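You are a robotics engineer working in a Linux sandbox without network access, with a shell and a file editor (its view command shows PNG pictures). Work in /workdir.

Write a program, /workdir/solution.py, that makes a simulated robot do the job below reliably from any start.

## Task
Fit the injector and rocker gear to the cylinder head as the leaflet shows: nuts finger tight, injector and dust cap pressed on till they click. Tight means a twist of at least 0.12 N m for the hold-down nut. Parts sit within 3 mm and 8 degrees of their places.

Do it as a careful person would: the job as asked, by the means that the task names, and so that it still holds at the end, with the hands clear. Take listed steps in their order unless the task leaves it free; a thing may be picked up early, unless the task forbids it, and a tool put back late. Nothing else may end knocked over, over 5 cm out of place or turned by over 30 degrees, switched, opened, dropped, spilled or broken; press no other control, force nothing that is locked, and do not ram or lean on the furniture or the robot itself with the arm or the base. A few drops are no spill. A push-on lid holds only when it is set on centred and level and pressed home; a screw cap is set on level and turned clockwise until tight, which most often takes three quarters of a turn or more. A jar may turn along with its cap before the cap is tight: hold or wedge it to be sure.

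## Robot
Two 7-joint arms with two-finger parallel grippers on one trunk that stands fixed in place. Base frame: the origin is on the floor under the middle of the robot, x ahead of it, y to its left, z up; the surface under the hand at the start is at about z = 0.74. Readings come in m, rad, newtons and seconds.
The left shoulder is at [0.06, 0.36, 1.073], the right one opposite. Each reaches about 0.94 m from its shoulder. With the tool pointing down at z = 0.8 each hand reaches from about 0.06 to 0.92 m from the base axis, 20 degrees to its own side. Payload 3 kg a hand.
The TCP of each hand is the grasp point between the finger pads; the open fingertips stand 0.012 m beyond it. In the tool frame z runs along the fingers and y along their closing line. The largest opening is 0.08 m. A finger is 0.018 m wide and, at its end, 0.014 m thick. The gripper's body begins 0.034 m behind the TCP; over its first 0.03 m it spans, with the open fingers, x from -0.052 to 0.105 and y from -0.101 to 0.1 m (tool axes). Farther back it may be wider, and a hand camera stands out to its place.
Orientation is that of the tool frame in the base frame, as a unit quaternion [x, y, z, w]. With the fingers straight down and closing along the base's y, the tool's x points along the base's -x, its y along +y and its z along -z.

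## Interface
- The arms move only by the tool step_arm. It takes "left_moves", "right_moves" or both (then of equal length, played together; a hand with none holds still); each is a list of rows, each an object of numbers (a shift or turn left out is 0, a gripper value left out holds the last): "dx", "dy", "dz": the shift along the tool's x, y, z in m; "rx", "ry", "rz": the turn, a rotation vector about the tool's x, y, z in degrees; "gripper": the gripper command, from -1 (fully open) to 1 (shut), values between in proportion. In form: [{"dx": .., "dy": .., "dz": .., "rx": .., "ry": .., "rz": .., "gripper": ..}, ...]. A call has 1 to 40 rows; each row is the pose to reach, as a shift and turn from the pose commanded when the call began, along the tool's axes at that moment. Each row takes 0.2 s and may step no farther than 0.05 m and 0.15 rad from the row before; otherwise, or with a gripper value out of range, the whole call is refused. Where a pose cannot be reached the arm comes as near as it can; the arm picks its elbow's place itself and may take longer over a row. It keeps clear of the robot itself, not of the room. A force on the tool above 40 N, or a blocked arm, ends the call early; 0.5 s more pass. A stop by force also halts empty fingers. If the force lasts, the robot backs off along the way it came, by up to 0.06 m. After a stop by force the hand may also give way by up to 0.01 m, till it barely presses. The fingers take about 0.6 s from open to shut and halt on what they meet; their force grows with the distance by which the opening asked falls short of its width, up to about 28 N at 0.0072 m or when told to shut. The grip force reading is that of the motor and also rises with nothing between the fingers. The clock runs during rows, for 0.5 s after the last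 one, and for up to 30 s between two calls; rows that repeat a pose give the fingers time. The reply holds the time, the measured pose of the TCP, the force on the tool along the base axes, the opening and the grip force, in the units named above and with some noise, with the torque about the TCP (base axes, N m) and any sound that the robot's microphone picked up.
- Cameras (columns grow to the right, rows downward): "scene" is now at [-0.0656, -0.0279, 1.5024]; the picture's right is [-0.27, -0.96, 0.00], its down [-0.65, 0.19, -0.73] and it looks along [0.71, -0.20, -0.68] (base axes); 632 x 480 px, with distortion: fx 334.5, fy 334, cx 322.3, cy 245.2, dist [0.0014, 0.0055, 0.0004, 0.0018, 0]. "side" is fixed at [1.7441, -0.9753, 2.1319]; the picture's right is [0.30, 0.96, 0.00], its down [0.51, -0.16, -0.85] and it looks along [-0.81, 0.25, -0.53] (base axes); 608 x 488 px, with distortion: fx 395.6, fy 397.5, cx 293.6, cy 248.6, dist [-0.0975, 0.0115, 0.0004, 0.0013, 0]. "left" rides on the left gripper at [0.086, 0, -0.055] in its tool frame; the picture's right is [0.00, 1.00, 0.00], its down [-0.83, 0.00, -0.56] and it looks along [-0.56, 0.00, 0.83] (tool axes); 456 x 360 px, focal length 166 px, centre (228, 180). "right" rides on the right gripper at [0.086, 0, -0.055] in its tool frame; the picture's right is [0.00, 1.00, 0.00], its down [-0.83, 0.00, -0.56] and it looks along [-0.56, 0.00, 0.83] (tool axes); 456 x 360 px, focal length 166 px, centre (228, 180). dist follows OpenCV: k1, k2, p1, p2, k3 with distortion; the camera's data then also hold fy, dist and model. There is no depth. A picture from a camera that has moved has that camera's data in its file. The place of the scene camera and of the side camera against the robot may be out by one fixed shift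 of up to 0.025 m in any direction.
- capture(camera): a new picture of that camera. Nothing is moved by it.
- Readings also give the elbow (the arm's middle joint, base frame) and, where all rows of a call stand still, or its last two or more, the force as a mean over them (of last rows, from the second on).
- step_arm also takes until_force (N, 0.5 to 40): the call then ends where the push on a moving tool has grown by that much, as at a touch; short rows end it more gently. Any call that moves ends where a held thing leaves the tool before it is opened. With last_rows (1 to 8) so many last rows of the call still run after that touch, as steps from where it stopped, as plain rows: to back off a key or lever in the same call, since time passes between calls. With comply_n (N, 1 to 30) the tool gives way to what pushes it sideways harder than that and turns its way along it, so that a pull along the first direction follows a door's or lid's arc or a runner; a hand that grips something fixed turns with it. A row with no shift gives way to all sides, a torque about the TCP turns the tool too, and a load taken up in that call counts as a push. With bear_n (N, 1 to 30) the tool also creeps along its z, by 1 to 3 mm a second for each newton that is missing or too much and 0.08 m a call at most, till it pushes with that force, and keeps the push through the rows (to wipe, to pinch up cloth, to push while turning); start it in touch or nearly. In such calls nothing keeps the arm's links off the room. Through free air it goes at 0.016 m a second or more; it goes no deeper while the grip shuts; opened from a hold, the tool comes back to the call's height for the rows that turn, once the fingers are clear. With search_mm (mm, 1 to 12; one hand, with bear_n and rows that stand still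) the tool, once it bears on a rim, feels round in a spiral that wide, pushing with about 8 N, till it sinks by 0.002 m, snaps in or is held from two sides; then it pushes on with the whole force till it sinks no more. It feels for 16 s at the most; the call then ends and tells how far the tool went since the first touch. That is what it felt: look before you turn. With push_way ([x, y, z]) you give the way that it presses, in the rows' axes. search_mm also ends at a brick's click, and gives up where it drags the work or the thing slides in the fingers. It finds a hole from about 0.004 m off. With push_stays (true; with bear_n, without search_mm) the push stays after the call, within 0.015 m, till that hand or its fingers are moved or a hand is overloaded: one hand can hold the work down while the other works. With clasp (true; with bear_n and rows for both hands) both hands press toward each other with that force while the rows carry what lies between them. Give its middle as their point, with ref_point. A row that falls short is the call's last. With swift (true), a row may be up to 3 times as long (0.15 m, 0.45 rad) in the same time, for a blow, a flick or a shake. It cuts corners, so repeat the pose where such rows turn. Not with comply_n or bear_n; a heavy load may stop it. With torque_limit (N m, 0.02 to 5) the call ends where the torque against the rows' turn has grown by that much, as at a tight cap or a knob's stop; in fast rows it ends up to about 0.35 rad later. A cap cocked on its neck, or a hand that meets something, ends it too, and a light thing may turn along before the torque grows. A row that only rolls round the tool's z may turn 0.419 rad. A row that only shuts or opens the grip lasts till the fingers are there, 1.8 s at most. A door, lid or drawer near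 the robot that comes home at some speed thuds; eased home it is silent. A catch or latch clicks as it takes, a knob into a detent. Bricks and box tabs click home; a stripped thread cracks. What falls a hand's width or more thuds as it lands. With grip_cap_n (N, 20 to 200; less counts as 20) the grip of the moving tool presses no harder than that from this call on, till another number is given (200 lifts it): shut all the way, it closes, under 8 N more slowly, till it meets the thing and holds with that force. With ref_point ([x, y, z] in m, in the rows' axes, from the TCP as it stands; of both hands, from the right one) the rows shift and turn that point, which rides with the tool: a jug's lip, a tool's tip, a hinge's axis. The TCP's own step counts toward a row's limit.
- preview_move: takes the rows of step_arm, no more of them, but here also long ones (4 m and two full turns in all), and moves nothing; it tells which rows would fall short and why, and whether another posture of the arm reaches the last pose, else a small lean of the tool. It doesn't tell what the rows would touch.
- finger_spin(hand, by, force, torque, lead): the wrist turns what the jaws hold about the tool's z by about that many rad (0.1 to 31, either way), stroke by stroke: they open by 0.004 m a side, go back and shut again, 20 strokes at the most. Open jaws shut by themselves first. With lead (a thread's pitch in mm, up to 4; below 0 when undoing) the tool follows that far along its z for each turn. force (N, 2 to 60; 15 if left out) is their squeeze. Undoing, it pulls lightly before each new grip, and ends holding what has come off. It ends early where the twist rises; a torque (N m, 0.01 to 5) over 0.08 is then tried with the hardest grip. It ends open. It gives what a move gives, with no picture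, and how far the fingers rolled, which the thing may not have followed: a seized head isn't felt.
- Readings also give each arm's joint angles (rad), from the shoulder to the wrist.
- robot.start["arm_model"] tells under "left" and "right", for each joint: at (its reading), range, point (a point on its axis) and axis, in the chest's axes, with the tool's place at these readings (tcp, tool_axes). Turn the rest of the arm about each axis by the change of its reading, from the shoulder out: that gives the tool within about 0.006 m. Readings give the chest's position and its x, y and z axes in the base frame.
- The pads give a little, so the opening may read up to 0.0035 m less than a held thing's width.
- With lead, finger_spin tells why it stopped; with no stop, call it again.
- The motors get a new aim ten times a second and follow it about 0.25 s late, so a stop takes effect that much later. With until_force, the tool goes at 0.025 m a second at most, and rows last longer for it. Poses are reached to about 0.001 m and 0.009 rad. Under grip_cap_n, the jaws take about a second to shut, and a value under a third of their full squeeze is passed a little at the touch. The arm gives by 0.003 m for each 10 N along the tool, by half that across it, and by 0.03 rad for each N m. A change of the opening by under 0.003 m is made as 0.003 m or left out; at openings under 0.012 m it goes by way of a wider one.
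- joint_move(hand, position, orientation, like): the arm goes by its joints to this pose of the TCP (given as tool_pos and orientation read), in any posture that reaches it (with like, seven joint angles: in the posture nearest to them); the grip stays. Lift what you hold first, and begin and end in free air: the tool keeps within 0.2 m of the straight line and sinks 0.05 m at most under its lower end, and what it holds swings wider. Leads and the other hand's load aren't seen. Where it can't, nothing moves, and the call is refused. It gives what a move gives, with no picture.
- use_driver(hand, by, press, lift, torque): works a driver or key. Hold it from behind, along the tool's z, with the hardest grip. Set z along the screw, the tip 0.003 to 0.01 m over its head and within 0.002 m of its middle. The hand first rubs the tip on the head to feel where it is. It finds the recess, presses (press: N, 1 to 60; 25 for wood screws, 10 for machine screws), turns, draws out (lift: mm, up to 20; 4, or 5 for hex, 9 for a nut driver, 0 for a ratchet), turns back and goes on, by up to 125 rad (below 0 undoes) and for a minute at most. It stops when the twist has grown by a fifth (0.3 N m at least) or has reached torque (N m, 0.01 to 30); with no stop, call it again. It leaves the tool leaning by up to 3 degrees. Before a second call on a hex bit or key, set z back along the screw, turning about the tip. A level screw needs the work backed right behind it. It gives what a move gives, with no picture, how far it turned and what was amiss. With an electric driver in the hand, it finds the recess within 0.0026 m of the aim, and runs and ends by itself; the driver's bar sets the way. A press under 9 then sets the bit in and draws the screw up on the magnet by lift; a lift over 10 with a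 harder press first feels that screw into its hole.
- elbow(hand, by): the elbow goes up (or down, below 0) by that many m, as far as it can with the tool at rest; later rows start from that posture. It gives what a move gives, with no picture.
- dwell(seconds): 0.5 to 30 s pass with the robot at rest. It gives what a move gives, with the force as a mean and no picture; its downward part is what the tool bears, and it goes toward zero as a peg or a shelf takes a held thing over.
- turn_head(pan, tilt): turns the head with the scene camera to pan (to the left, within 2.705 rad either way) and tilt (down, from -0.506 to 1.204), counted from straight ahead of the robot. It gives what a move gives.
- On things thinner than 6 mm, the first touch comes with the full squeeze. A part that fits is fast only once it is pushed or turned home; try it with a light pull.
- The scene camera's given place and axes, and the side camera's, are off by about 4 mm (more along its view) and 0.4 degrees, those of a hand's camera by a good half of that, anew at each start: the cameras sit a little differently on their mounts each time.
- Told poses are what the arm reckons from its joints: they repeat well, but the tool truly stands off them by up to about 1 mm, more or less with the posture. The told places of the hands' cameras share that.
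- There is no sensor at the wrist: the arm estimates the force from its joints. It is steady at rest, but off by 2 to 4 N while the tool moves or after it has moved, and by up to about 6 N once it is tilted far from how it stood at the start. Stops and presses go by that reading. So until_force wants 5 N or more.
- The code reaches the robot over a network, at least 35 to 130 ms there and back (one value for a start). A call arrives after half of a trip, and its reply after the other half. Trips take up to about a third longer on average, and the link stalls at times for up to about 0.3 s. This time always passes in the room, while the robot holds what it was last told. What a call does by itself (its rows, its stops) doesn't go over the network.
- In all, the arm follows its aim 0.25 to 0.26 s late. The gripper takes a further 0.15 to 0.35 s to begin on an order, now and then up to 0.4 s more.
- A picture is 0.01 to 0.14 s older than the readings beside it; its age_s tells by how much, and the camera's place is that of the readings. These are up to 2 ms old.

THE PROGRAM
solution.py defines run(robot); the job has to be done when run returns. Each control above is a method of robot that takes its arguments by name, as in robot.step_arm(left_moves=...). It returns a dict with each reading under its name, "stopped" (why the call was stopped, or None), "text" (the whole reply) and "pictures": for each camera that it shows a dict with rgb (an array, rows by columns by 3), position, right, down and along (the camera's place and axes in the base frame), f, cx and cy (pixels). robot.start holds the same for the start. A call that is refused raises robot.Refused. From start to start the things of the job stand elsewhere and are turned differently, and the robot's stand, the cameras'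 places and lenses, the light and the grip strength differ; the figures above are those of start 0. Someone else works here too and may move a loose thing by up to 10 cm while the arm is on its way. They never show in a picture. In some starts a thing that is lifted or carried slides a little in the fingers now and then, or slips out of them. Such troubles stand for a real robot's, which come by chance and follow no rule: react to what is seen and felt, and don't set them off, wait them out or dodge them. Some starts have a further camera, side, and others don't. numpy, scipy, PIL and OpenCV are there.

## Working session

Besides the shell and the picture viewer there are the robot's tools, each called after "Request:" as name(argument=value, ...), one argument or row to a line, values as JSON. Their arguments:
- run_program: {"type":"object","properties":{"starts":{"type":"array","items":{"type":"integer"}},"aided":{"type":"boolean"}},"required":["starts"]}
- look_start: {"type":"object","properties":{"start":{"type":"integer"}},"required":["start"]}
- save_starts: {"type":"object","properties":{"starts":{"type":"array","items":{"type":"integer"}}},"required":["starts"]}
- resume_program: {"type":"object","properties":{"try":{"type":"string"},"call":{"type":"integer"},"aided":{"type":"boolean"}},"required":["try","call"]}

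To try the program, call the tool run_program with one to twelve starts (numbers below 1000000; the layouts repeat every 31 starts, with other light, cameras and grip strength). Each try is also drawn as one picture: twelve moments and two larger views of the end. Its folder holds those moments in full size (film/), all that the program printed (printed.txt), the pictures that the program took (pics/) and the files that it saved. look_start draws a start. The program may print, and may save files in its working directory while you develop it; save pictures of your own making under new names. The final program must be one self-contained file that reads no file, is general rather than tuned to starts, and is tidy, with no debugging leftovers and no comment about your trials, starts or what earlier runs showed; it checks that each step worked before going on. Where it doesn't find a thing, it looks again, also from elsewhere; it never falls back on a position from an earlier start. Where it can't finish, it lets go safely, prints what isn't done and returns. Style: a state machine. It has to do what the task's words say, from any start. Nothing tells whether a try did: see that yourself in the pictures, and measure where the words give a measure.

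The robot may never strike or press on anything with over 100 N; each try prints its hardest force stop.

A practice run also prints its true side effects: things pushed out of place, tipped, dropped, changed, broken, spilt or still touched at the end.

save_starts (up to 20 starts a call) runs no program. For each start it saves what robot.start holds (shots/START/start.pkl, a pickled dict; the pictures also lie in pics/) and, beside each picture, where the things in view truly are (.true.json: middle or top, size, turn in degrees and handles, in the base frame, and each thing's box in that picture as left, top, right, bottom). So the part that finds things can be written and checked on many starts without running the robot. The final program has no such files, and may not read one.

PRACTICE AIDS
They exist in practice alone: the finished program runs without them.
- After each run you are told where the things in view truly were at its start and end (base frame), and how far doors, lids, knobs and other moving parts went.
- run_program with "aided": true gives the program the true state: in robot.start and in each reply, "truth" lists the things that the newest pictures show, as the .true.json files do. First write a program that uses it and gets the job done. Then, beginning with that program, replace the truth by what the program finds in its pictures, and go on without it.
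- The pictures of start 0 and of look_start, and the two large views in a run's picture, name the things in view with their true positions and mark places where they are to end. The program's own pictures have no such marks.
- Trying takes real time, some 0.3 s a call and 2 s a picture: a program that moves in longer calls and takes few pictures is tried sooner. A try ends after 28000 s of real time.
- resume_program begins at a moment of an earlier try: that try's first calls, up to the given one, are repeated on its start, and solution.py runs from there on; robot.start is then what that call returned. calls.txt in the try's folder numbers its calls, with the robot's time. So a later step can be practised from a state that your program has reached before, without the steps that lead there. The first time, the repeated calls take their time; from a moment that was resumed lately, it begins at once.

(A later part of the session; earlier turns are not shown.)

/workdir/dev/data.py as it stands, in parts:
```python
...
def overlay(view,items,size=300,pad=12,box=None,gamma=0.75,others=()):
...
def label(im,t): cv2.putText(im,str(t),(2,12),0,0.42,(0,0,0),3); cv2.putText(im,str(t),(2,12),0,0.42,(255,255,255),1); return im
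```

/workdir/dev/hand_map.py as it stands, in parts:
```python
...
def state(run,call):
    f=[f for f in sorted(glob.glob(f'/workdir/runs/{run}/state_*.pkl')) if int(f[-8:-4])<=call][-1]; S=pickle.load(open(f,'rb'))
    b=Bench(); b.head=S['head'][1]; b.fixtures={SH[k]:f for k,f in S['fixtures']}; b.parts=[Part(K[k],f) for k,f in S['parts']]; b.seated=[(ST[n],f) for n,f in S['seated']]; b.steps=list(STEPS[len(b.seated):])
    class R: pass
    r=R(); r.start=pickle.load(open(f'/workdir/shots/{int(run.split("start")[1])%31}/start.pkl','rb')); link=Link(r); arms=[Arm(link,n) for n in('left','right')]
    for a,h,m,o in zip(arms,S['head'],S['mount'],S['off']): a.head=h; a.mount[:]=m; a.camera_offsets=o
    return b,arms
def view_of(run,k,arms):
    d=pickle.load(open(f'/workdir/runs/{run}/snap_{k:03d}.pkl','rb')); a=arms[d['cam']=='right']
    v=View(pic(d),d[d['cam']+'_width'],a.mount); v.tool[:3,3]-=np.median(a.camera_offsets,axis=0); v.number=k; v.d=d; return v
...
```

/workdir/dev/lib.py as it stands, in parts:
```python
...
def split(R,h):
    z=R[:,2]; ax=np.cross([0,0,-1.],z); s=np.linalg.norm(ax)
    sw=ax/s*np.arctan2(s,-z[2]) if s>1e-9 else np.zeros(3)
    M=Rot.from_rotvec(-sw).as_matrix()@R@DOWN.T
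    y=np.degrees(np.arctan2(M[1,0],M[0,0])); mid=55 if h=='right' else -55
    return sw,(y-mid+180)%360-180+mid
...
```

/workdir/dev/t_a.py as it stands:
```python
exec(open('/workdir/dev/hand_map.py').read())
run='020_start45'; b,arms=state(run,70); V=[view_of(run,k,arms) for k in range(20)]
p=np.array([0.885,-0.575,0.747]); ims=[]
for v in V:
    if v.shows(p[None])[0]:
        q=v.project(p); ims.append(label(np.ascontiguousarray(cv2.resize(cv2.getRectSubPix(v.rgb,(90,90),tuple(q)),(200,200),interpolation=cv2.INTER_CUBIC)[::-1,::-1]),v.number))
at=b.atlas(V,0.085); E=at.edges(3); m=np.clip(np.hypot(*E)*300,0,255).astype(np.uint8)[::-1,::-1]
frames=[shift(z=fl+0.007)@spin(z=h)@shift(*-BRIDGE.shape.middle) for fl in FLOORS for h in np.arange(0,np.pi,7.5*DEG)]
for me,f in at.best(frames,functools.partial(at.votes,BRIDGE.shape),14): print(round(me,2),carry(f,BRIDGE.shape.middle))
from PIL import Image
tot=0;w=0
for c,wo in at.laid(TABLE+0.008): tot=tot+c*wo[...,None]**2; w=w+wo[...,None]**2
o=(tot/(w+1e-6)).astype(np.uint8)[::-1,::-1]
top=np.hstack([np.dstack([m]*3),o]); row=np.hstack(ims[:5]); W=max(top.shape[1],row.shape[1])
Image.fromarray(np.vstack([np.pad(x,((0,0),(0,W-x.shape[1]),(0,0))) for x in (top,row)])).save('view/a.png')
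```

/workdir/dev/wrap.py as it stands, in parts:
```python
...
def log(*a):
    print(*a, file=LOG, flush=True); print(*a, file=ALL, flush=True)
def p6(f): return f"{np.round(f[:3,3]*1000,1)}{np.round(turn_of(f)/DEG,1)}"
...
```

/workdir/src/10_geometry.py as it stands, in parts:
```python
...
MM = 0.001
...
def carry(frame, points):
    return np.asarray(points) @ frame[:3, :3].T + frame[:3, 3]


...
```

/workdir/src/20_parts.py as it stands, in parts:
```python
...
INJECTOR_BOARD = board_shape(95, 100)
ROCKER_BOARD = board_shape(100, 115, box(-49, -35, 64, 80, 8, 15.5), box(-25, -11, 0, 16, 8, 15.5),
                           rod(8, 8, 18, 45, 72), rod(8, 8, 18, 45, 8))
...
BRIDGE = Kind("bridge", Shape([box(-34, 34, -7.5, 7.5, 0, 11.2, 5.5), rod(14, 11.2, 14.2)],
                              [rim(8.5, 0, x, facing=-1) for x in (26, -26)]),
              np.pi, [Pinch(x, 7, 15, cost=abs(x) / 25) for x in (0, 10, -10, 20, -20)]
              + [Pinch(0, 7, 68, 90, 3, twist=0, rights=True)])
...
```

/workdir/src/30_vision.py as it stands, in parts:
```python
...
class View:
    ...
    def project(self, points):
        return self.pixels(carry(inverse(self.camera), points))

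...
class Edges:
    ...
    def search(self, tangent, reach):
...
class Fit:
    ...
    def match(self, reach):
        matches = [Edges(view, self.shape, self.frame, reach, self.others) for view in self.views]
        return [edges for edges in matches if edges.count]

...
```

```bash
cd /workdir && grep -n -B42 -A22 -m1 "EXC" runs/020_start69/all.txt | cut -c1-250 | sed 's/ q=\[.*//'
```

```text
354-  see_head head v[94] sup 0.55 moved [-0.1 -0.3 -0.4][0. 0. 0.] at [ 640.  -109.8  739.5] lean 0 
355-    #406 t=761.2 r n=1 last=[-0.2, 0.1, -0.1, -0.0, 0.1, 0.0, 0] pos=[717.  -75.7 962.4] F=[0.9, 1.0, -2.6] w=32.9
356-    #407 t=762.1 r n=1 last=[-0.1, -0.1, -0.0, 0.1, 0.3, -0.1, 0] pos=[717.  -75.6 962.4] F=[0.5, 1.3, -2.4] w=32.9
357-== insert [long rocker] #407 t=762 cpu=91 mb=223 pic 95 held [-0.8  0.2 18.4][-180.     0.5    1.1]
358-  #408 t=765 step_a r n=10 {'until_force': 9} pos=[716.6 -75.2 918.4] F=[-1.7, 0.5, 0.6] w=32.9 g=39.3 h=-0.0 
359-== release [long rocker] #408 t=765 cpu=91 mb=223 pic 95
360-  #409 t=766 step_a r n=1  pos=[716.3 -74.9 916.4] F=[-0.9, 0.9, 0.3] w=39.1 g=0.1  
361-    #410 t=767.3 r n=4 last=[-0.6, -0.0, -48.7, 0.0, -0.0, -0.0, 0] pos=[716.5 -75.6 965.8] F=[0.1, -0.6, -1.5] w=39.1
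362-== check [long rocker] #410 t=767 cpu=91 mb=223 pic 95
363-  see_head head v[95] sup 0.56 moved [ 0.2 -0.3 -0.4][-0.   0.   0.1] at [ 640.3 -109.9  739.5] lean 0 
364-  check long rocker v[95] sup 0.59 moved [ 0.2  0.3 -0.3][-0.1  0.3 -0.3] at [716.3 -75.4 899.7] lean 0 err [-0.1 -0.3 -0.2] true tilt 0 yaw -90.0
365-== choose [short rocker] #412 t=768 cpu=91 mb=223 pic 96
366-== inspect [short rocker] #412 t=768 cpu=93 mb=223 pic 96 plan right cost 1.8 pitch 0 x 0 depth 3.2 open 51 seat True lean 0
367-    #413 t=775.5 r n=20 last=[-179.1, 13.3, 34.4, 0.8, 0.3, 136.0, -0.3] pos=[537.1 -88.7 932.8] F=[0.9, 0.0, 0.1] w=50.9
368-    #414 t=777.0 r n=4 last=[17.0, 14.1, 46.1, 0.0, -0.1, 16.7, -0.3] pos=[515.  -90.1 887.2] F=[0.9, 0.7, -1.4] w=50.9
369-    #417 t=779.9 r n=5 last=[50.0, -0.0, 90.9, 0.0, 0.0, 0.0, -0.3] pos=[ 470.1 -112.2  796.4] F=[1.3, 2.1, -0.2] w=50.9
370-  follow d=0.3 short rocker v[96, 97] sup 0.56 moved [-0. -0. -0.][ 0. -0. -0.] at [ 470.8 -112.7  740. ] lean 0 err [-0.1 -0.2 -0. ] true tilt 0 yaw -49.0
371-== pick [short rocker] #419 t=781 cpu=93 mb=223 pic 98
372-    #420 t=782.1 r n=1 last=[0.1, -0.2, -0.1, 0.0, 0.0, -0.1, 0] pos=[ 470.5 -112.5  796. ] F=[1.8, 1.9, -0.4] w=50.9
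373-  #421 t=784 step_a r n=8 {'until_force': 12} pos=[ 470.7 -112.5  758.6] F=[2.3, 1.0, 0.2] w=50.9 g=0.1  
374-  #422 t=786 step_a r n=1  pos=[ 470.7 -112.7  758.6] F=[2.5, 1.0, 0.0] w=35.3 g=38.9  
375-    #423 t=787.6 r n=3 last=[-0.0, -0.0, -30.0, -0.0, -0.0, 0.0, 0] pos=[ 470.3 -112.9  788.8] F=[0.8, -0.6, -3.4] w=35.3
376-  see_held short rocker v[98] sup 0.19  change [-0.2  0.5  0. ][-0.   1.1  0.2] err [-1.7  2.4  0.5] true tilt 0 yaw -49.0
377-== align [short rocker] #425 t=789 cpu=93 mb=223 pic 99
378-    #426 t=791.9 r n=12 last=[-204.0, -139.4, -182.2, 0.3, -1.5, 27.4, 0] pos=[ 715.1 -143.6  971.3] F=[1.1, 1.1, -2.9] w=35.3
379-  see_held short rocker v[99] sup 0.23  change [-0.2 -0.  -0. ][-0.   0.5 -0.6] err [-0.4  3.7  0.7] true tilt 1 yaw -76.0
380-  see_head head v[99] sup 0.59 moved [ 0.  -0.1  0.2][-0.  0. -0.] at [ 640.2 -109.7  740.1] lean 0 
381-    #429 t=794.1 r n=1 last=[0.1, -0.1, 7.7, 0.0, -0.5, -0.6, 0] pos=[ 715.1 -143.7  963.7] F=[1.4, 0.6, -2.6] w=35.3
382-    #430 t=794.9 r n=1 last=[-0.5, -0.1, 0.3, -0.0, 0.1, 0.1, 0] pos=[ 716.  -143.9  963.2] F=[1.6, 0.6, -2.1] w=35.3
383-  see_held short rocker v[100] sup 0.23  change [ 0.3 -0.  -0.1][-0. -0.  0.] err [-0.2  3.5  0.1] true tilt 2 yaw -76.0
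384-  see_head head v[100] sup 0.61 moved [ 0.  -0.   0.3][-0. -0. -0.] at [ 640.2 -109.6  740.2] lean 0 
385-    #433 t=797.1 r n=1 last=[0.2, 0.1, -0.2, -0.1, 0.0, 0.0, 0] pos=[ 716.1 -143.9  962.9] F=[1.9, 0.5, -2.6] w=35.3
386-    #434 t=798.1 r n=1 last=[0.2, 0.0, -0.4, -0.0, -0.0, -0.1, 0] pos=[ 716.1 -143.9  962.9] F=[1.8, 0.4, -2.5] w=35.3
387-    #435 t=798.9 r n=1 last=[0.2, 0.0, -0.4, -0.0, -0.0, -0.1, 0] pos=[ 716.1 -143.7  964.3] F=[2.0, 0.6, -2.6] w=35.3
388-== insert [short rocker] #435 t=799 cpu=94 mb=223 pic 101 held [ 0.3  0.3 18.8][   0.3 -178.1   -0.2]
389-  #436 t=802 step_a r n=10 {'until_force': 9} pos=[ 715.9 -143.8  923.1] F=[0.9, 0.6, -1.2] w=35.3 g=38.7 h=3.6 stopped in row 10 (right hand): touch
390-  #437 t=803 step_a r n=2 {'until_force': 9} pos=[ 715.8 -143.7  923. ] F=[0.8, 0.3, -1.7] w=35.3 g=38.7 h=3.5 stopped in row 2 (right hand): touch
391-== release [short rocker] #437 t=803 cpu=94 mb=223 pic 101
392-  #438 t=804 step_a r n=1  pos=[ 715.9 -143.7  923.2] F=[0.9, 0.3, 0.6] w=41.2 g=0.1  
393-    #439 t=805.5 r n=4 last=[-1.6, 0.0, -46.3, 0.0, -0.0, -0.0, 0] pos=[ 715.6 -143.6  968.2] F=[0.4, 1.9, 0.9] w=41.2
394-== check [short rocker] #439 t=806 cpu=94 mb=223 pic 101
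395-  see_head head v[101] sup 0.67 moved [0.3 0.2 0.1][-0.  0.  0.] at [ 640.3 -109.5  739.9] lean 0 
396:  EXC Setback('the short rocker is not on the head')
397-== find_again [short rocker] #441 t=806 cpu=94 mb=223 pic 102
398-    #442 t=809.9 r n=11 last=[30.4, -28.5, -29.0, -0.9, 1.8, -59.4, -1.0] pos=[ 684.4 -172.9  997. ] F=[1.6, 0.2, 0.1] w=79.9
399-    #445 t=813.7 r n=9 last=[-60.4, 15.4, -17.1, 5.2, 19.5, -29.7, -1.0] pos=[ 700.7 -113.  1014.4] F=[-0.5, 1.1, -1.1] w=79.9
400-  recognise short rocker v[102, 103] sup 0.42 moved [2.  0.8 0.1][2.5 1.8 1.6] at [ 746.3 -115.6  747.8] lean 3 err [  30.7   27.3 -154.9] true tilt 5 yaw -76.0
401-== choose [short rocker] #447 t=815 cpu=100 mb=223 pic 104
402-  EXC Setback('no short rocker can be gripped where it lies')
403-== recover [short rocker] #447 t=815 cpu=119 mb=223 pic 104
404-== choose [short rocker] #447 t=815 cpu=119 mb=223 pic 104
405-== survey [short rocker] #447 t=815 cpu=119 mb=223 pic 104
406-    #448 t=843.9 r n=18 last=[425.8, 341.6, 21.2, -15.7, -15.7, 89.0, 0] pos=[ 358.2 -520.1 1138.7] F=[1.0, -0.2, 0.3] w=79.9
407-    #449 t=846.7 l n=8 last=[-110.0, -160.0, 90.0, -0.0, 0.0, -0.0, -1.0] pos=[ 469.7  359.7 1049.9] F=[0.5, -0.5, 1.9] w=79.9
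408-    #452 t=850.4 l n=9 last=[-290.0, -0.0, 0.0, 0.0, 0.0, 0.0, -1.0] pos=[ 759.8  360.3 1051.1] F=[-1.8, 0.2, 0.1] w=79.9
409-    #455 t=854.0 l n=8 last=[0.0, -240.0, 0.0, 0.0, 0.0, 0.0, -1.0] pos=[ 759.7  120.2 1051.4] F=[-0.1, -0.5, 1.2] w=79.9
410-    #458 t=857.6 l n=9 last=[290.0, -0.0, 0.0, -0.0, 0.0, -0.0, -1.0] pos=[ 469.8  120.6 1049.9] F=[1.1, -1.2, 1.0] w=79.9
411-    #461 t=862.1 l n=13 last=[110.0, 400.0, -90.0, 0.0, 0.0, 0.0, 0] pos=[ 359.1  519.8 1139.4] F=[0.5, -1.2, 1.0] w=79.9
412-    #462 t=864.1 r n=7 last=[-110.0, -100.0, 90.0, 0.0, 0.0, 0.0, -1.0] pos=[ 468.5 -619.8 1048.3] F=[-0.2, 0.8, 1.0] w=79.9
413-    #465 t=867.8 r n=9 last=[-290.0, 0.0, 0.0, 0.0, 0.0, 0.0, -1.0] pos=[ 758.7 -620.6 1048.3] F=[1.9, 0.6, -0.2] w=79.9
414-    #468 t=871.4 r n=8 last=[0.0, 240.0, 0.0, 0.0, 0.0, 0.0, -1.0] pos=[ 758.5 -380.7 1049.6] F=[-0.3, -1.2, 1.4] w=79.9
415-    #471 t=875.0 r n=9 last=[290.0, 0.0, 0.0, 0.0, 0.0, 0.0, -1.0] pos=[ 468.8 -379.7 1048.6] F=[0.9, 0.7, 0.3] w=79.9
416-    #474 t=878.5 r n=8 last=[0.0, 250.0, 0.0, -0.0, 0.0, -0.0, -1.0] pos=[ 469.8 -129.2 1049.6] F=[-0.5, 0.2, -1.0] w=79.9
417-    #477 t=882.1 r n=9 last=[-290.0, -0.0, 0.0, 0.0, 0.0, 0.0, -1.0] pos=[ 759.2 -130.9 1048.8] F=[2.1, -0.4, -0.3] w=79.9
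418-== find_parts [short rocker] #479 t=883 cpu=120 mb=223 pic 114
```

```bash
cd /workdir && cat > dev/stats.py <<'EOF'
import re,glob,sys,collections,numpy as np
np.set_printoptions(precision=2,suppress=True,linewidth=200)
H=collections.defaultdict(list); S=collections.defaultdict(list); W=collections.defaultdict(list); C=collections.defaultdict(list)
for f in [f for p in sys.argv[1:] for f in sorted(glob.glob(f'/workdir/runs/{p}*/log.txt'))]:
    L=open(f).read().split('\n'); cl=0.65; st=''; step=''; last=None
    for l in L:
        m=re.search(r'clarity \[np.float64\(([\d.]+)\), np.float64\(([\d.]+)',l)
        if m: cl=(float(m[1])+float(m[2]))/2
        m=re.match(r'== (\w+) \[(.*?)\]',l)
        if m:
            if st=='insert' and last is not None: H[step].append(last)
            st,step=m[1],m[2]; last=None
        m=re.search(r' h=(-?[\d.]+)',l)
        if m: last=float(m[1])
        m=re.search(r'see_held (.*?) v\[\d+\] sup ([\d.]+)',l)
        if m: S[m[1]].append(float(m[2])/cl)
        m=re.search(r'  check (.*?) v\[\d+\] sup ([\d.]+)',l)
        if m: C[m[1]].append(float(m[2])/cl)
        m=re.search(r'n=1  pos.* w=([\d.]+) g=([\d.]+)',l)
        if m and st=='pick' and float(m[2])>10: W[step].append(float(m[1]))
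q=(0,10,50,90,100)
for n,D in (('insert h',H),('see_held',S),('check',C)):
    print(n)
    for k,v in D.items(): print(f'   {k:18s}',len(v),np.percentile(v,q))
print('widths')
for k,v in W.items(): print(f'   {k:18s}',sorted(v))
EOF
python3 dev/stats.py 018 020
```

```text
insert h
   injector           19 [0.1  0.2  1.   2.52 6.8 ]
   clamp              19 [3.4  3.7  4.   4.66 6.1 ]
   clamp nut          29 [ 8.2   8.76 10.3  13.9  14.4 ]
   left bridge        15 [-0.2   0.02  0.5   0.96  1.4 ]
   right bridge       9 [-0.3  -0.22  0.1   0.86  1.1 ]
   pedestal           8 [5.4  5.54 5.75 7.18 7.6 ]
   long rocker        5 [-0.7  -0.42  0.1   0.7   0.9 ]
   short rocker       5 [-0.4  -0.36  0.1   2.22  3.5 ]
   left rocker nut    15 [ 9.    9.44 16.6  16.8  16.8 ]
   right rocker nut   2 [9.4  9.45 9.65 9.85 9.9 ]
   dust cap           2 [0.9  0.93 1.05 1.17 1.2 ]
see_held
   injector           122 [0.62 0.75 0.84 0.91 0.98]
   clamp              61 [0.67 0.78 0.88 1.02 1.15]
   nut                128 [0.66 0.89 0.99 1.09 1.14]
   bridge             79 [0.25 0.68 0.77 0.93 1.06]
   pedestal           26 [0.56 0.62 0.66 0.73 0.75]
   long rocker        17 [0.18 0.52 0.86 0.93 0.99]
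   short rocker       16 [0.28 0.34 0.74 0.8  0.87]
   dust cap           6 [0.87 0.88 0.95 0.99 0.99]
check
   injector           19 [0.71 0.73 0.75 0.85 0.88]
   clamp              19 [0.59 0.73 0.86 0.92 0.95]
   nut                20 [0.7  0.74 0.92 1.05 1.07]
   bridge             24 [0.66 0.77 0.88 0.96 1.01]
   pedestal           8 [0.77 0.77 0.88 0.92 0.93]
   long rocker        5 [0.83 0.85 0.92 0.96 0.96]
   short rocker       4 [0.81 0.83 0.87 0.88 0.88]
   dust cap           2 [1.08 1.08 1.08 1.08 1.08]
widths
   injector           [19.1, 19.1, 19.1, 19.2, 19.2, 19.2, 19.2, 19.2, 19.2, 19.2, 19.2, 19.2, 19.2, 19.3, 19.4, 19.7, 19.8, 19.8, 19.8, 19.8, 19.9]
   clamp              [16.4, 16.4, 16.5, 16.5, 16.6, 16.6, 16.6, 16.6, 16.6, 16.6, 16.6, 16.6, 16.6, 16.6, 16.6, 16.7, 16.7, 16.8, 16.8, 16.9, 34.2]
   clamp nut          [14.3, 14.3, 14.3, 14.4, 14.4, 14.4, 14.4, 14.4, 14.4, 14.4, 14.4, 14.4, 14.5, 14.5, 14.5, 14.5, 14.5, 14.7, 14.8]
   left bridge        [0.0, 14.4, 14.4, 14.5, 14.6, 14.7, 14.7, 14.7, 14.7, 14.7, 14.7, 14.8, 14.8, 14.8, 14.9, 67.7]
   right bridge       [0.0, 0.0, 14.4, 14.6, 14.7, 14.7, 14.8, 14.8, 14.8, 14.8, 14.9, 67.6]
   pedestal           [32.8, 32.9, 32.9, 33.0, 33.0, 33.1, 33.1, 34.4, 34.4]
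   long rocker        [32.8, 32.9, 33.1, 33.1, 33.3, 35.1, 36.0]
   short rocker       [14.8, 14.9, 33.0, 33.1, 35.3]
   left rocker nut    [14.0, 14.4, 14.4, 14.4, 14.4, 14.5]
   right rocker nut   [14.0, 14.4, 14.5, 18.8]
   dust cap           [16.4, 16.8]
```

```bash
cd /workdir && grep -E "^==|recognise|follow|EXC|SLID|leant|stopped" runs/020_start48/log.txt | sed -n '/choose \[left bridge/,/choose \[pedestal/p' | grep -v -E "^== (recover|choose)" | cut -c1-200 | head -70
```

```text
== inspect [left bridge] #266 t=543 cpu=73 mb=221 pic 68 plan right cost 1.4 pitch -4 x -20 depth 3.2 open 27 seat True lean 4
  follow d=0.3 bridge v[68, 69] sup 0.49 moved [0.  0.2 0.6][-0. -0.  0.] at [ 694.  -722.4  747.6] lean 0 err [ 0.   0.6 -0.3] true tilt 0 yaw -15.0
== pick [left bridge] #273 t=554 cpu=73 mb=221 pic 70
== align [left bridge] #280 t=560 cpu=73 mb=221 pic 71
== insert [left bridge] #290 t=570 cpu=73 mb=221 pic 73 held [-20.4  -0.2  16.9][   0.6 -177.1   -0. ]
== release [left bridge] #291 t=572 cpu=73 mb=221 pic 73
== check [left bridge] #293 t=574 cpu=73 mb=221 pic 73
== inspect [right bridge] #295 t=575 cpu=74 mb=221 pic 74 plan right cost 1.5 pitch 4 x 20 depth 3.2 open 27 seat True lean 4
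  follow d=1.1 bridge v[74, 75] sup 0.37 moved [ 0.  -0.1 -0.1][ 0. -0.  0.] at [ 603.2 -632.2  746.9] lean 0 err [-133.8  -68.2   -1. ] true tilt 0 yaw 35.0
== pick [right bridge] #301 t=583 cpu=74 mb=221 pic 76
  EXC Setback('the bridge is not in the fingers')
== find_again [right bridge] #308 t=590 cpu=74 mb=221 pic 76
  recognise bridge v[76, 77] sup 0.40 moved [ 1.  -0.  -0.4][-0.   0.  -0.1] at [ 602.1 -620.3  746.7] lean 0 err [-134.8  -56.3   -1.2] true tilt 0 yaw 35.0
  recognise bridge v[78, 79] sup 0.40 moved [ 1.   0.4 -1.1][ 0.2 -0.4 -0.5] at [ 602.2 -646.5  746.2] lean 1 err [-134.7  -82.5   -1.7] true tilt 0 yaw 35.0
== survey [right bridge] #320 t=603 cpu=76 mb=221 pic 80
== find_parts [right bridge] #353 t=645 cpu=77 mb=221 pic 90
  recognise bridge v[90, 91] sup 0.41 moved [ 1.2  0.1 -0.4][ 0.  -0.1 -0.3] at [ 601.9 -618.8  747. ] lean 2 err [-135.4  -54.8   -0.9] true tilt 0 yaw 35.0
  recognise bridge v[92, 93] sup 0.40 moved [ 1.  -0.1 -0.4][-0.   0.   0.2] at [ 602.2 -619.5  746.8] lean 0 err [-134.8  -55.5   -1.1] true tilt 0 yaw 35.0
  recognise bridge v[94, 95] sup 0.41 moved [ 1.1  0.4 -0.8][0.2 0.4 0.1] at [ 602.1 -647.   746.6] lean 1 err [-135.1  -83.    -1.3] true tilt 0 yaw 35.0
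  recognise bridge v[96, 97] sup 0.40 moved [ 1.2  0.3 -0.3][0.  0.  0.3] at [ 601.9 -649.   746.9] lean 0 err [-135.  -85.   -1.] true tilt 0 yaw 35.0
  recognise bridge v[98, 99] sup 0.40 moved [-0.1  0.5  0.4][-0.5 -0.8  0.8] at [ 737.  -563.3  754.4] lean 22 err [-2.  -1.1  6. ] true tilt 0 yaw 35.0
  recognise bridge v[100, 101] sup 0.41 moved [ 0.4 -0.   0.7][-0.6 -1.3  0.5] at [ 737.4 -563.8  754.6] lean 22 err [-1.7 -1.6  6.2] true tilt 0 yaw 35.0
  recognise bridge v[102, 103] sup 0.35 moved [ 1.4 -0.4 -0.7][-0.1 -0.2 -0.3] at [ 602.1 -590.4  746.6] lean 2 err [-135.2  -26.4   -1.3] true tilt 0 yaw 35.0
  recognise bridge v[104, 105] sup 0.40 moved [ 1.  -0.6 -0.2][-0.  0. -0.] at [ 601.9 -620.   746.9] lean 0 err [-135.1  -56.    -1. ] true tilt 0 yaw 35.0
== inspect [right bridge] #401 t=699 cpu=88 mb=221 pic 106 plan right cost 2.5 pitch 0 x 20 depth 1.2 open 27 seat True lean 22
  follow d=3.6 bridge v[106, 107] sup 0.40 moved [ 0.9  0.  -0.6][-0.1  0.1 -1.5] at [ 738.8 -561.9  752. ] lean 39 err [-1.7 -0.6  2.5] true tilt 0 yaw 35.0
  EXC Setback('the fingers have too little room at the bridge')
== inspect [right bridge] #407 t=708 cpu=92 mb=221 pic 108 plan right cost 11.3 pitch 12 x 0 depth 3.2 open 80 seat False lean 27
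  follow d=3.6 bridge v[108, 109] sup 0.34 moved [ 0.1 -0.1 -0.2][-0.2  1.1  0.7] at [ 741.7 -560.6  753.7] lean 54 err [ 0.2 -0.3  2.9] true tilt 0 yaw 35.0
  EXC Setback('the bridge does not lie as it did')
== find_again [right bridge] #413 t=719 cpu=92 mb=221 pic 110
  recognise bridge v[110, 111] sup 0.39 moved [ 0.2 -0.   0.5][-1.2 -0.7  0.8] at [ 737.3 -563.9  754.5] lean 21 err [-1.6 -1.6  6.1] true tilt 0 yaw 35.0
  recognise bridge v[112, 113] sup 0.39 moved [0.2 0.1 0.9][-0.1 -1.2  0.8] at [ 737.  -563.8  755. ] lean 22 err [-2.  -1.6  6.6] true tilt 0 yaw 35.0
== inspect [right bridge] #425 t=732 cpu=96 mb=221 pic 114 plan right cost 2.4 pitch 0 x 20 depth 1.2 open 27 seat True lean 21
  follow d=3.6 bridge v[114, 115] sup 0.40 moved [ 1.2 -0.2 -0.8][-0.2  0.4 -1. ] at [ 738.9 -561.9  751.8] lean 38 err [-1.6 -0.6  2.5] true tilt 0 yaw 35.0
  EXC Setback('the fingers have too little room at the bridge')
== inspect [right bridge] #431 t=742 cpu=99 mb=221 pic 116 plan right cost 11.2 pitch 12 x 0 depth 3.2 open 80 seat False lean 26
  follow d=4.3 bridge v[116, 117] sup 0.33 moved [ 0.7  0.7 -0.8][-1.3  0.1 -1.8] at [ 742.6 -560.2  753.2] lean 54 err [0.8 0.5 2.3] true tilt 0 yaw 35.0
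  EXC Setback('the bridge does not lie as it did')
== find_again [right bridge] #437 t=753 cpu=100 mb=221 pic 118
  recognise bridge v[118, 119] sup 0.39 moved [ 0.2 -0.2  0.7][-1.3 -0.9  0.6] at [ 737.1 -564.1  754.7] lean 21 err [-1.8 -1.8  6.3] true tilt 0 yaw 35.0
  recognise bridge v[120, 121] sup 0.40 moved [0.2 0.  0.2][-0.6 -1.   1. ] at [ 737.3 -563.6  754.3] lean 22 err [-1.6 -1.4  5.8] true tilt 0 yaw 35.0
== inspect [right bridge] #449 t=766 cpu=103 mb=221 pic 122 plan right cost 2.5 pitch 0 x 20 depth 1.2 open 27 seat True lean 22
  follow d=3.4 bridge v[122, 123] sup 0.40 moved [ 0.5 -0.4 -0.8][-0.   0.2 -1.1] at [ 739.1 -562.1  751.8] lean 38 err [-1.4 -0.8  2.4] true tilt 0 yaw 35.0
  EXC Setback('the fingers have too little room at the bridge')
== inspect [right bridge] #455 t=777 cpu=107 mb=221 pic 124 plan right cost 11.2 pitch 12 x 0 depth 3.2 open 80 seat False lean 26
  follow d=4.1 bridge v[124, 125] sup 0.35 moved [ 1.2  1.  -0.7][-1.3  0.2 -2.8] at [ 742.6 -560.6  753.2] lean 54 err [0.9 0.2 2.4] true tilt 0 yaw 35.0
  EXC Setback('the bridge does not lie as it did')
== find_again [right bridge] #461 t=788 cpu=108 mb=221 pic 126
  recognise bridge v[126, 127] sup 0.37 moved [ 0.3 -0.3  0.6][-1.2 -0.8  0.8] at [ 737.2 -564.2  754.6] lean 21 err [-1.8 -1.9  6.2] true tilt 0 yaw 35.0
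  recognise bridge v[128, 129] sup 0.39 moved [ 0.4 -0.2  0.3][-0.4 -1.1  1.1] at [ 737.5 -563.9  754.3] lean 22 err [-1.5 -1.7  5.9] true tilt 0 yaw 35.0
== inspect [right bridge] #473 t=801 cpu=111 mb=221 pic 130 plan right cost 2.7 pitch 4 x 20 depth 3.2 open 27 seat True lean 22
  follow d=3.2 bridge v[130, 131] sup 0.39 moved [ 0.2  0.  -0.6][-0.4  0.2  1.8] at [ 738.9 -562.3  751.9] lean 38 err [-1.6 -0.9  2.5] true tilt 0 yaw 35.0
  EXC Setback('the fingers have too little room at the bridge')
== inspect [right bridge] #479 t=811 cpu=115 mb=221 pic 132 plan right cost 11.2 pitch 12 x 0 depth 3.2 open 80 seat False lean 26
  follow d=3.9 bridge v[132, 133] sup 0.33 moved [ 1.   0.9 -1.3][-0.3  0.3 -0.3] at [ 742.1 -560.1  752.7] lean 56 err [0.4 0.3 1.7] true tilt 0 yaw 35.0
  EXC Setback('the bridge does not lie as it did')
== find_again [right bridge] #485 t=822 cpu=115 mb=221 pic 134
  recognise bridge v[134, 135] sup 0.38 moved [-0.2  0.1  0.9][-1.2 -0.8  0.7] at [ 736.7 -564.   754.9] lean 21 err [-2.3 -1.7  6.5] true tilt 0 yaw 35.0
  recognise bridge v[136, 137] sup 0.40 moved [ 0.4 -0.   0.3][-0.4 -1.2  1.1] at [ 737.4 -563.7  754.3] lean 22 err [-1.5 -1.5  5.9] true tilt 0 yaw 35.0
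== inspect [right bridge] #497 t=835 cpu=119 mb=221 pic 138 plan right cost 2.7 pitch 4 x 20 depth 3.2 open 27 seat True lean 22
  follow d=3.1 bridge v[138, 139] sup 0.39 moved [-0.1 -0.2 -0.7][-0.4  0.   1.3] at [ 739.  -562.7  751.9] lean 38 err [-1.5 -1.3  2.5] true tilt 0 yaw 35.0
  EXC Setback('the fingers have too little room at the bridge')
== inspect [right bridge] #503 t=845 cpu=122 mb=221 pic 140 plan right cost 11.2 pitch 12 x 0 depth 3.2 open 80 seat False lean 26
  follow d=2.3 bridge v[140, 141] sup 0.48 moved [ 1.4  1.2 -1.4][-1.1 -1.9 -0.8] at [ 740.6 -561.7  750.6] lean 39 err [-0.1 -0.1  1.1] true tilt 0 yaw 35.0
== pick [right bridge] #509 t=856 cpu=123 mb=221 pic 142
== set_down [right bridge] #517 t=864 cpu=123 mb=221 pic 143
  #522 t=873 step_a r n=3 {'until_force': 9} pos=[510.5 -36.9 759.1] F=[-0.1, -0.2, 0.5] w=67.6 g=40.7  stopped in row 3 (right hand): touch
== find_again [right bridge] #526 t=877 cpu=123 mb=221 pic 144
  recognise bridge v[144, 145] sup 0.55 moved [-0.  -0.2  0. ][-0.  -0.   0.3] at [515.6 -45.6 740. ] lean 0 err [-0.4  0.4  0.1] true tilt 0 yaw 120.0
```

```bash
cd /workdir && cat > dev/t_b.py <<'EOF'
exec(open('/workdir/dev/hand_map.py').read())
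from PIL import Image
run='020_start48'; b,arms=state(run,401); ims=[]
for k in (98,99,106,107,90,91):
    v=view_of(run,k,arms); ims.append(label(overlay(v,[(s,f) for s,f in b.fixtures.items() if s is ROCKER_BOARD]+[(p.kind.shape,p.frame) for p in b.parts if p.kind is BRIDGE],size=456,box=(0,0,456,320)),k))
print([p6(f) for f in b.fixtures.values()])
Image.fromarray(np.vstack([np.hstack(ims[:3]),np.hstack(ims[3:])])).save('view/a.png')
EOF
python3 dev/t_b.py
```

```text
['[864.7  -9.7 743.3][0.  0.1 3.4]', '[726.5 -29.6 738.5][ 0.  -0.   2.8]', '[679.2 -87.  738.4][ 0.  -0.   2.8]', '[ 695.9 -624.8  738.9][-0.1  0.  -0.1]']
```

View /workdir/view/a.png

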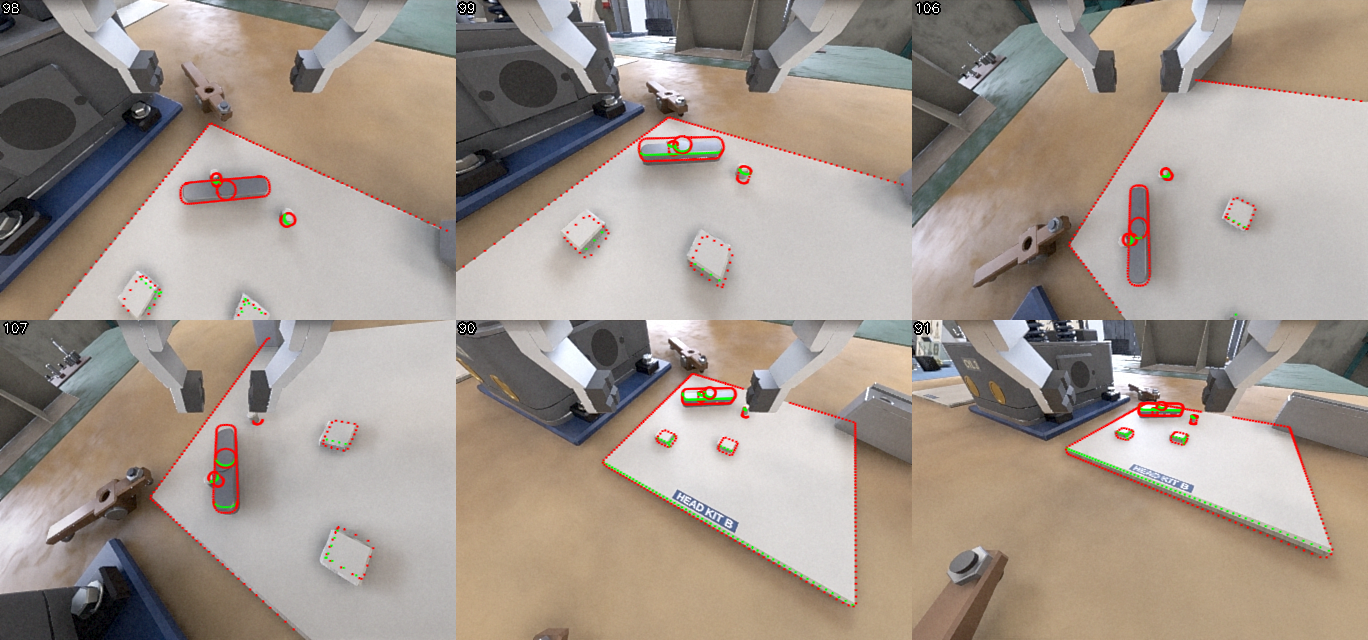

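```bash
cd /workdir && ls runs/020_start45/state_* | head -4; sed -i 's/state(run,70)/state(run,200)/; s/at=b.atlas(V,0.085)/b.parts=[p for p in b.parts if p.kind is not BRIDGE]; at=b.atlas(V,0.085)/' dev/t_a.py && python3 dev/t_a.py
```

```text
runs/020_start45/state_0033.pkl
runs/020_start45/state_0071.pkl
runs/020_start45/state_0199.pkl
runs/020_start45/state_0205.pkl
0.55 [ 0.42 -0.54  0.75]
0.46 [ 0.56 -0.07  0.75]
0.46 [ 0.55 -0.57  0.75]
0.41 [ 0.56 -0.09  0.75]
0.4 [ 0.55 -0.55  0.75]
0.34 [ 0.54 -0.53  0.75]
0.34 [ 0.54 -0.62  0.75]
0.33 [ 0.54 -0.5   0.75]
0.33 [ 0.54 -0.59  0.75]
0.32 [ 0.56 -0.13  0.75]
0.32 [ 0.88 -0.57  0.75]
0.32 [ 0.71 -0.15  0.75]
0.32 [ 0.55 -0.49  0.75]
0.31 [ 0.58 -0.47  0.75]
```

View /workdir/view/a.png

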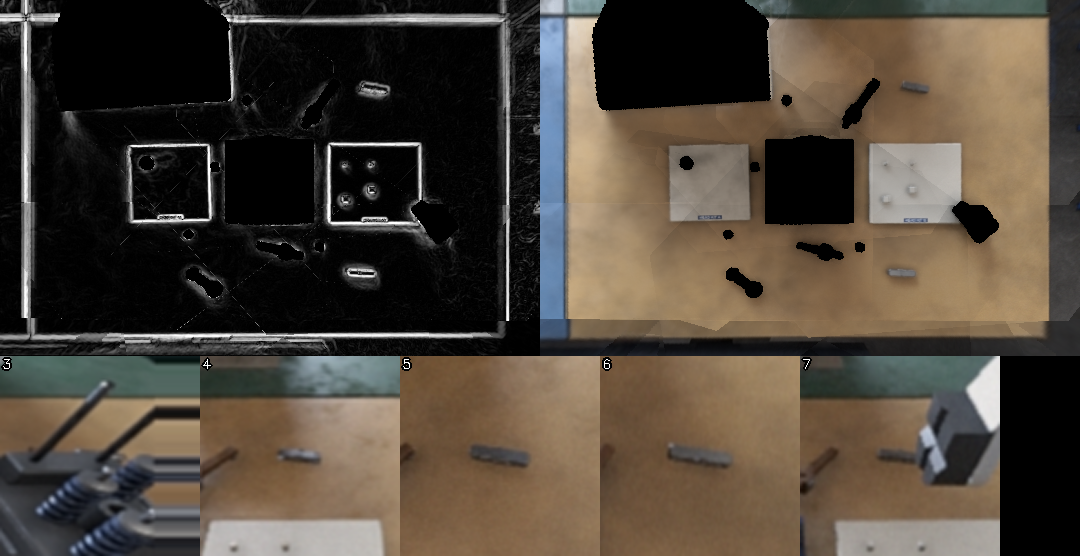

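```bash
cd /workdir && ls runs/*/truth.pkl | wc -l; ls dev; cat > dev/t_b.py <<'EOF'
exec(open('/workdir/dev/hand_map.py').read())
from PIL import Image
ims=[]
for run,call,ks,shape in (('020_start48',401,(76,77,90),ROCKER_BOARD),('020_start32',160,(34,35,36),INJECTOR_BOARD)):
    b,arms=state(run,call); F=b.fixtures[shape]; row=[]
    for k in ks:
        v=view_of(run,k,arms)
        g=np.stack(np.meshgrid(np.arange(-70,-110,-0.2),np.arange(50,-50,-0.2),indexing='ij'),-1)
        P=carry(F,np.dstack([g,np.zeros(g.shape[:2])]).reshape(-1,3)*MM); P[:,2]=0.748
        im=cv2.remap(v.rgb,v.project(P).reshape(*g.shape).astype(np.float32),None,cv2.INTER_CUBIC)
        im[::50,:8]=255,0,0; im[:8,::50]=255,0,0; row.append(im)
    ims.append(np.hstack(row))
Image.fromarray(np.vstack(ims)).save('view/a.png')
EOF
python3 dev/t_b.py
```

```text
31
aid1.py
closeups.py
collect.py
core0.py
data.py
hand_map.py
head0.pkl
layouts.pkl
lg.sh
lib.py
loc_big0.pkl
loc_big16.pkl
loc_nut.pkl
loc_small0.pkl
loc_small1.pkl
m_all.py
m_head.py
m_head2.py
m_parts.py
measure.py
mk_layouts.py
ortho.py
probe.py
recal.py
show.py
show_fit.py
small.pkl
small.py
stats.py
t_a.py
t_atlas.py
t_b.py
t_det.py
t_det2.py
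t_fa.py
t_fb.py
t_fg.py
t_fit.py
t_fix.py
t_leaf.py
t_loc.py
t_loc3.py
t_map.py
t_nut0.py
t_nut1.py
t_nut2.py
t_nut3.py
t_plan.py
t_r2.py
t_rake.py
t_strand.py
t_swivel.py
t_top.py
t_tube.py
t_why.py
t_why2.py
t_yel.py
tri.py
truth_all.py
truthpose.py
wrap.py
```

View /workdir/view/a.png

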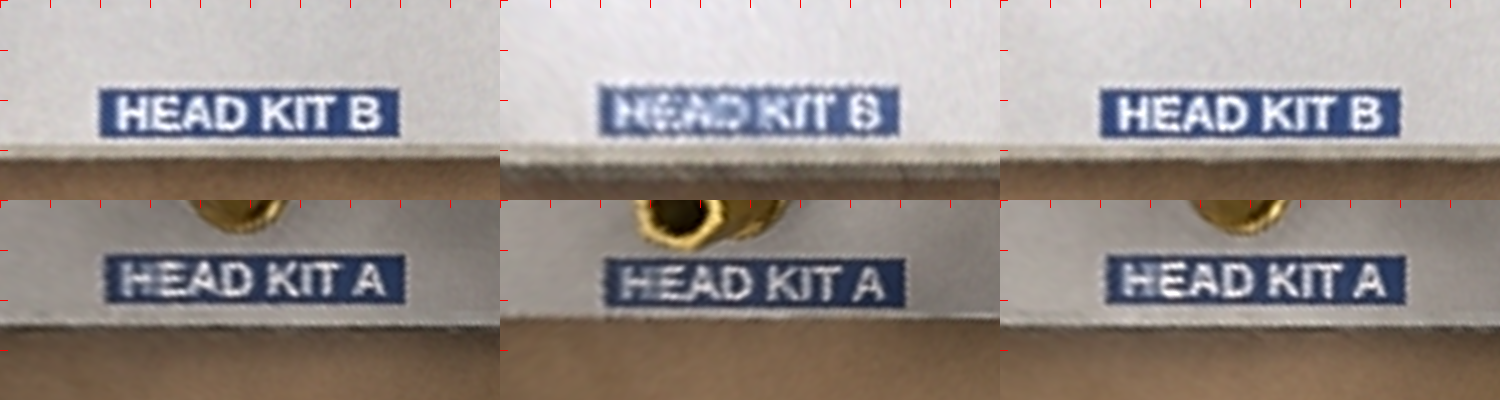

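```bash
cd /workdir && cp -r src /tmp/src_ctx6 && cat dev/t_det2.py | head -40; cat dev/truthpose.py | head -50
```

```text
exec(open('/workdir/dev/data.py').read())
def nearest(views,point,n):
    V=[v for v in views if v.shows(point[None])[0]]
    return sorted(V,key=lambda v:np.linalg.norm(v.camera[:3,3]-point))[:n]
for da in datasets(*map(int,sys.argv[1:])):
    h=da.head['right']; t=time.time(); V=da.views(('survey','calibrate'))
    B=[(HEAD,h)]+[b for b in da.fix if b[0] in (LEAFLET,TUBE)]
    A=Atlas(V,B,(0.3,h[1,3]-0.58),(1.03,h[1,3]+0.58))
    out=[]
    for k in (PEDESTAL,CLAMP,LONG_ROCKER,SHORT_ROCKER,BRIDGE):
        S=A.sightings(k.shape,np.arange(0,k.period,7.5*DEG),[TABLE,TABLE+BOARD],6 if k is BRIDGE else 4)
        P=[p for p in da.parts if p.kind is k]
        def ok(f): return any(np.linalg.norm((carry(f,k.shape.middle)-carry(p.frame,k.shape.middle))[:2])<0.008 and abs(wrap(yaw_of(f)-yaw_of(p.frame),k.period))<0.3 for p in P)
        F=[Fit(k.shape,f,nearest(V,carry(f,k.shape.middle),5),(0.004,0.004,0.004,0.1,0.1,0.1),(2.5,2,1.5,1.5),B) for m,f in S]
        out.append(k.name[:3]+' '+' '.join(f"{'*' if ok(f.frame) else ''}{m*100:.0f}/{f.support*100:.0f}" for (m,_),f in zip(S,F)))
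    print(da.start,' | '.join(out),round(time.time()-t),flush=True)
# dev-only: poses from the truth lists
def truth_things(T):
    K={'new injector':(INJECTOR,0),'injector clamp':(CLAMP,90),'hold-down nut':(NUT,0),'valve bridge':(BRIDGE,90),'rocker pedestal':(PEDESTAL,0),
       'long rocker arm':(LONG_ROCKER,90),'short rocker arm':(SHORT_ROCKER,90),'dust cap':(CAP,0)}
    parts=[];fix=[]
    for t in T:
        c=np.array(t['centre']); n=t['name']
        if n in K:
            k,o=K[n]; f=pose(c)@spin(z=(t['yaw']+o)*DEG)@shift(*-k.shape.middle); p=Part(k,f); p.tilt=t['tilt']; parts.append(p)
        elif n=='leaflet': fix.append((LEAFLET,pose((c[0],c[1],TABLE))@spin(z=(t['yaw']+90)*DEG)@shift(-0.0966)))
        elif n=='head kit board':
            f=pose((c[0],c[1],TABLE))@spin(z=(t['yaw']+90)*DEG)
            if t['size'][2]>0.05: fix+=[(INJECTOR_BOARD,f),(TUBE,f@shift(0.05,0.055))]
            else: fix.append((ROCKER_BOARD,f))
    return parts,fix
```

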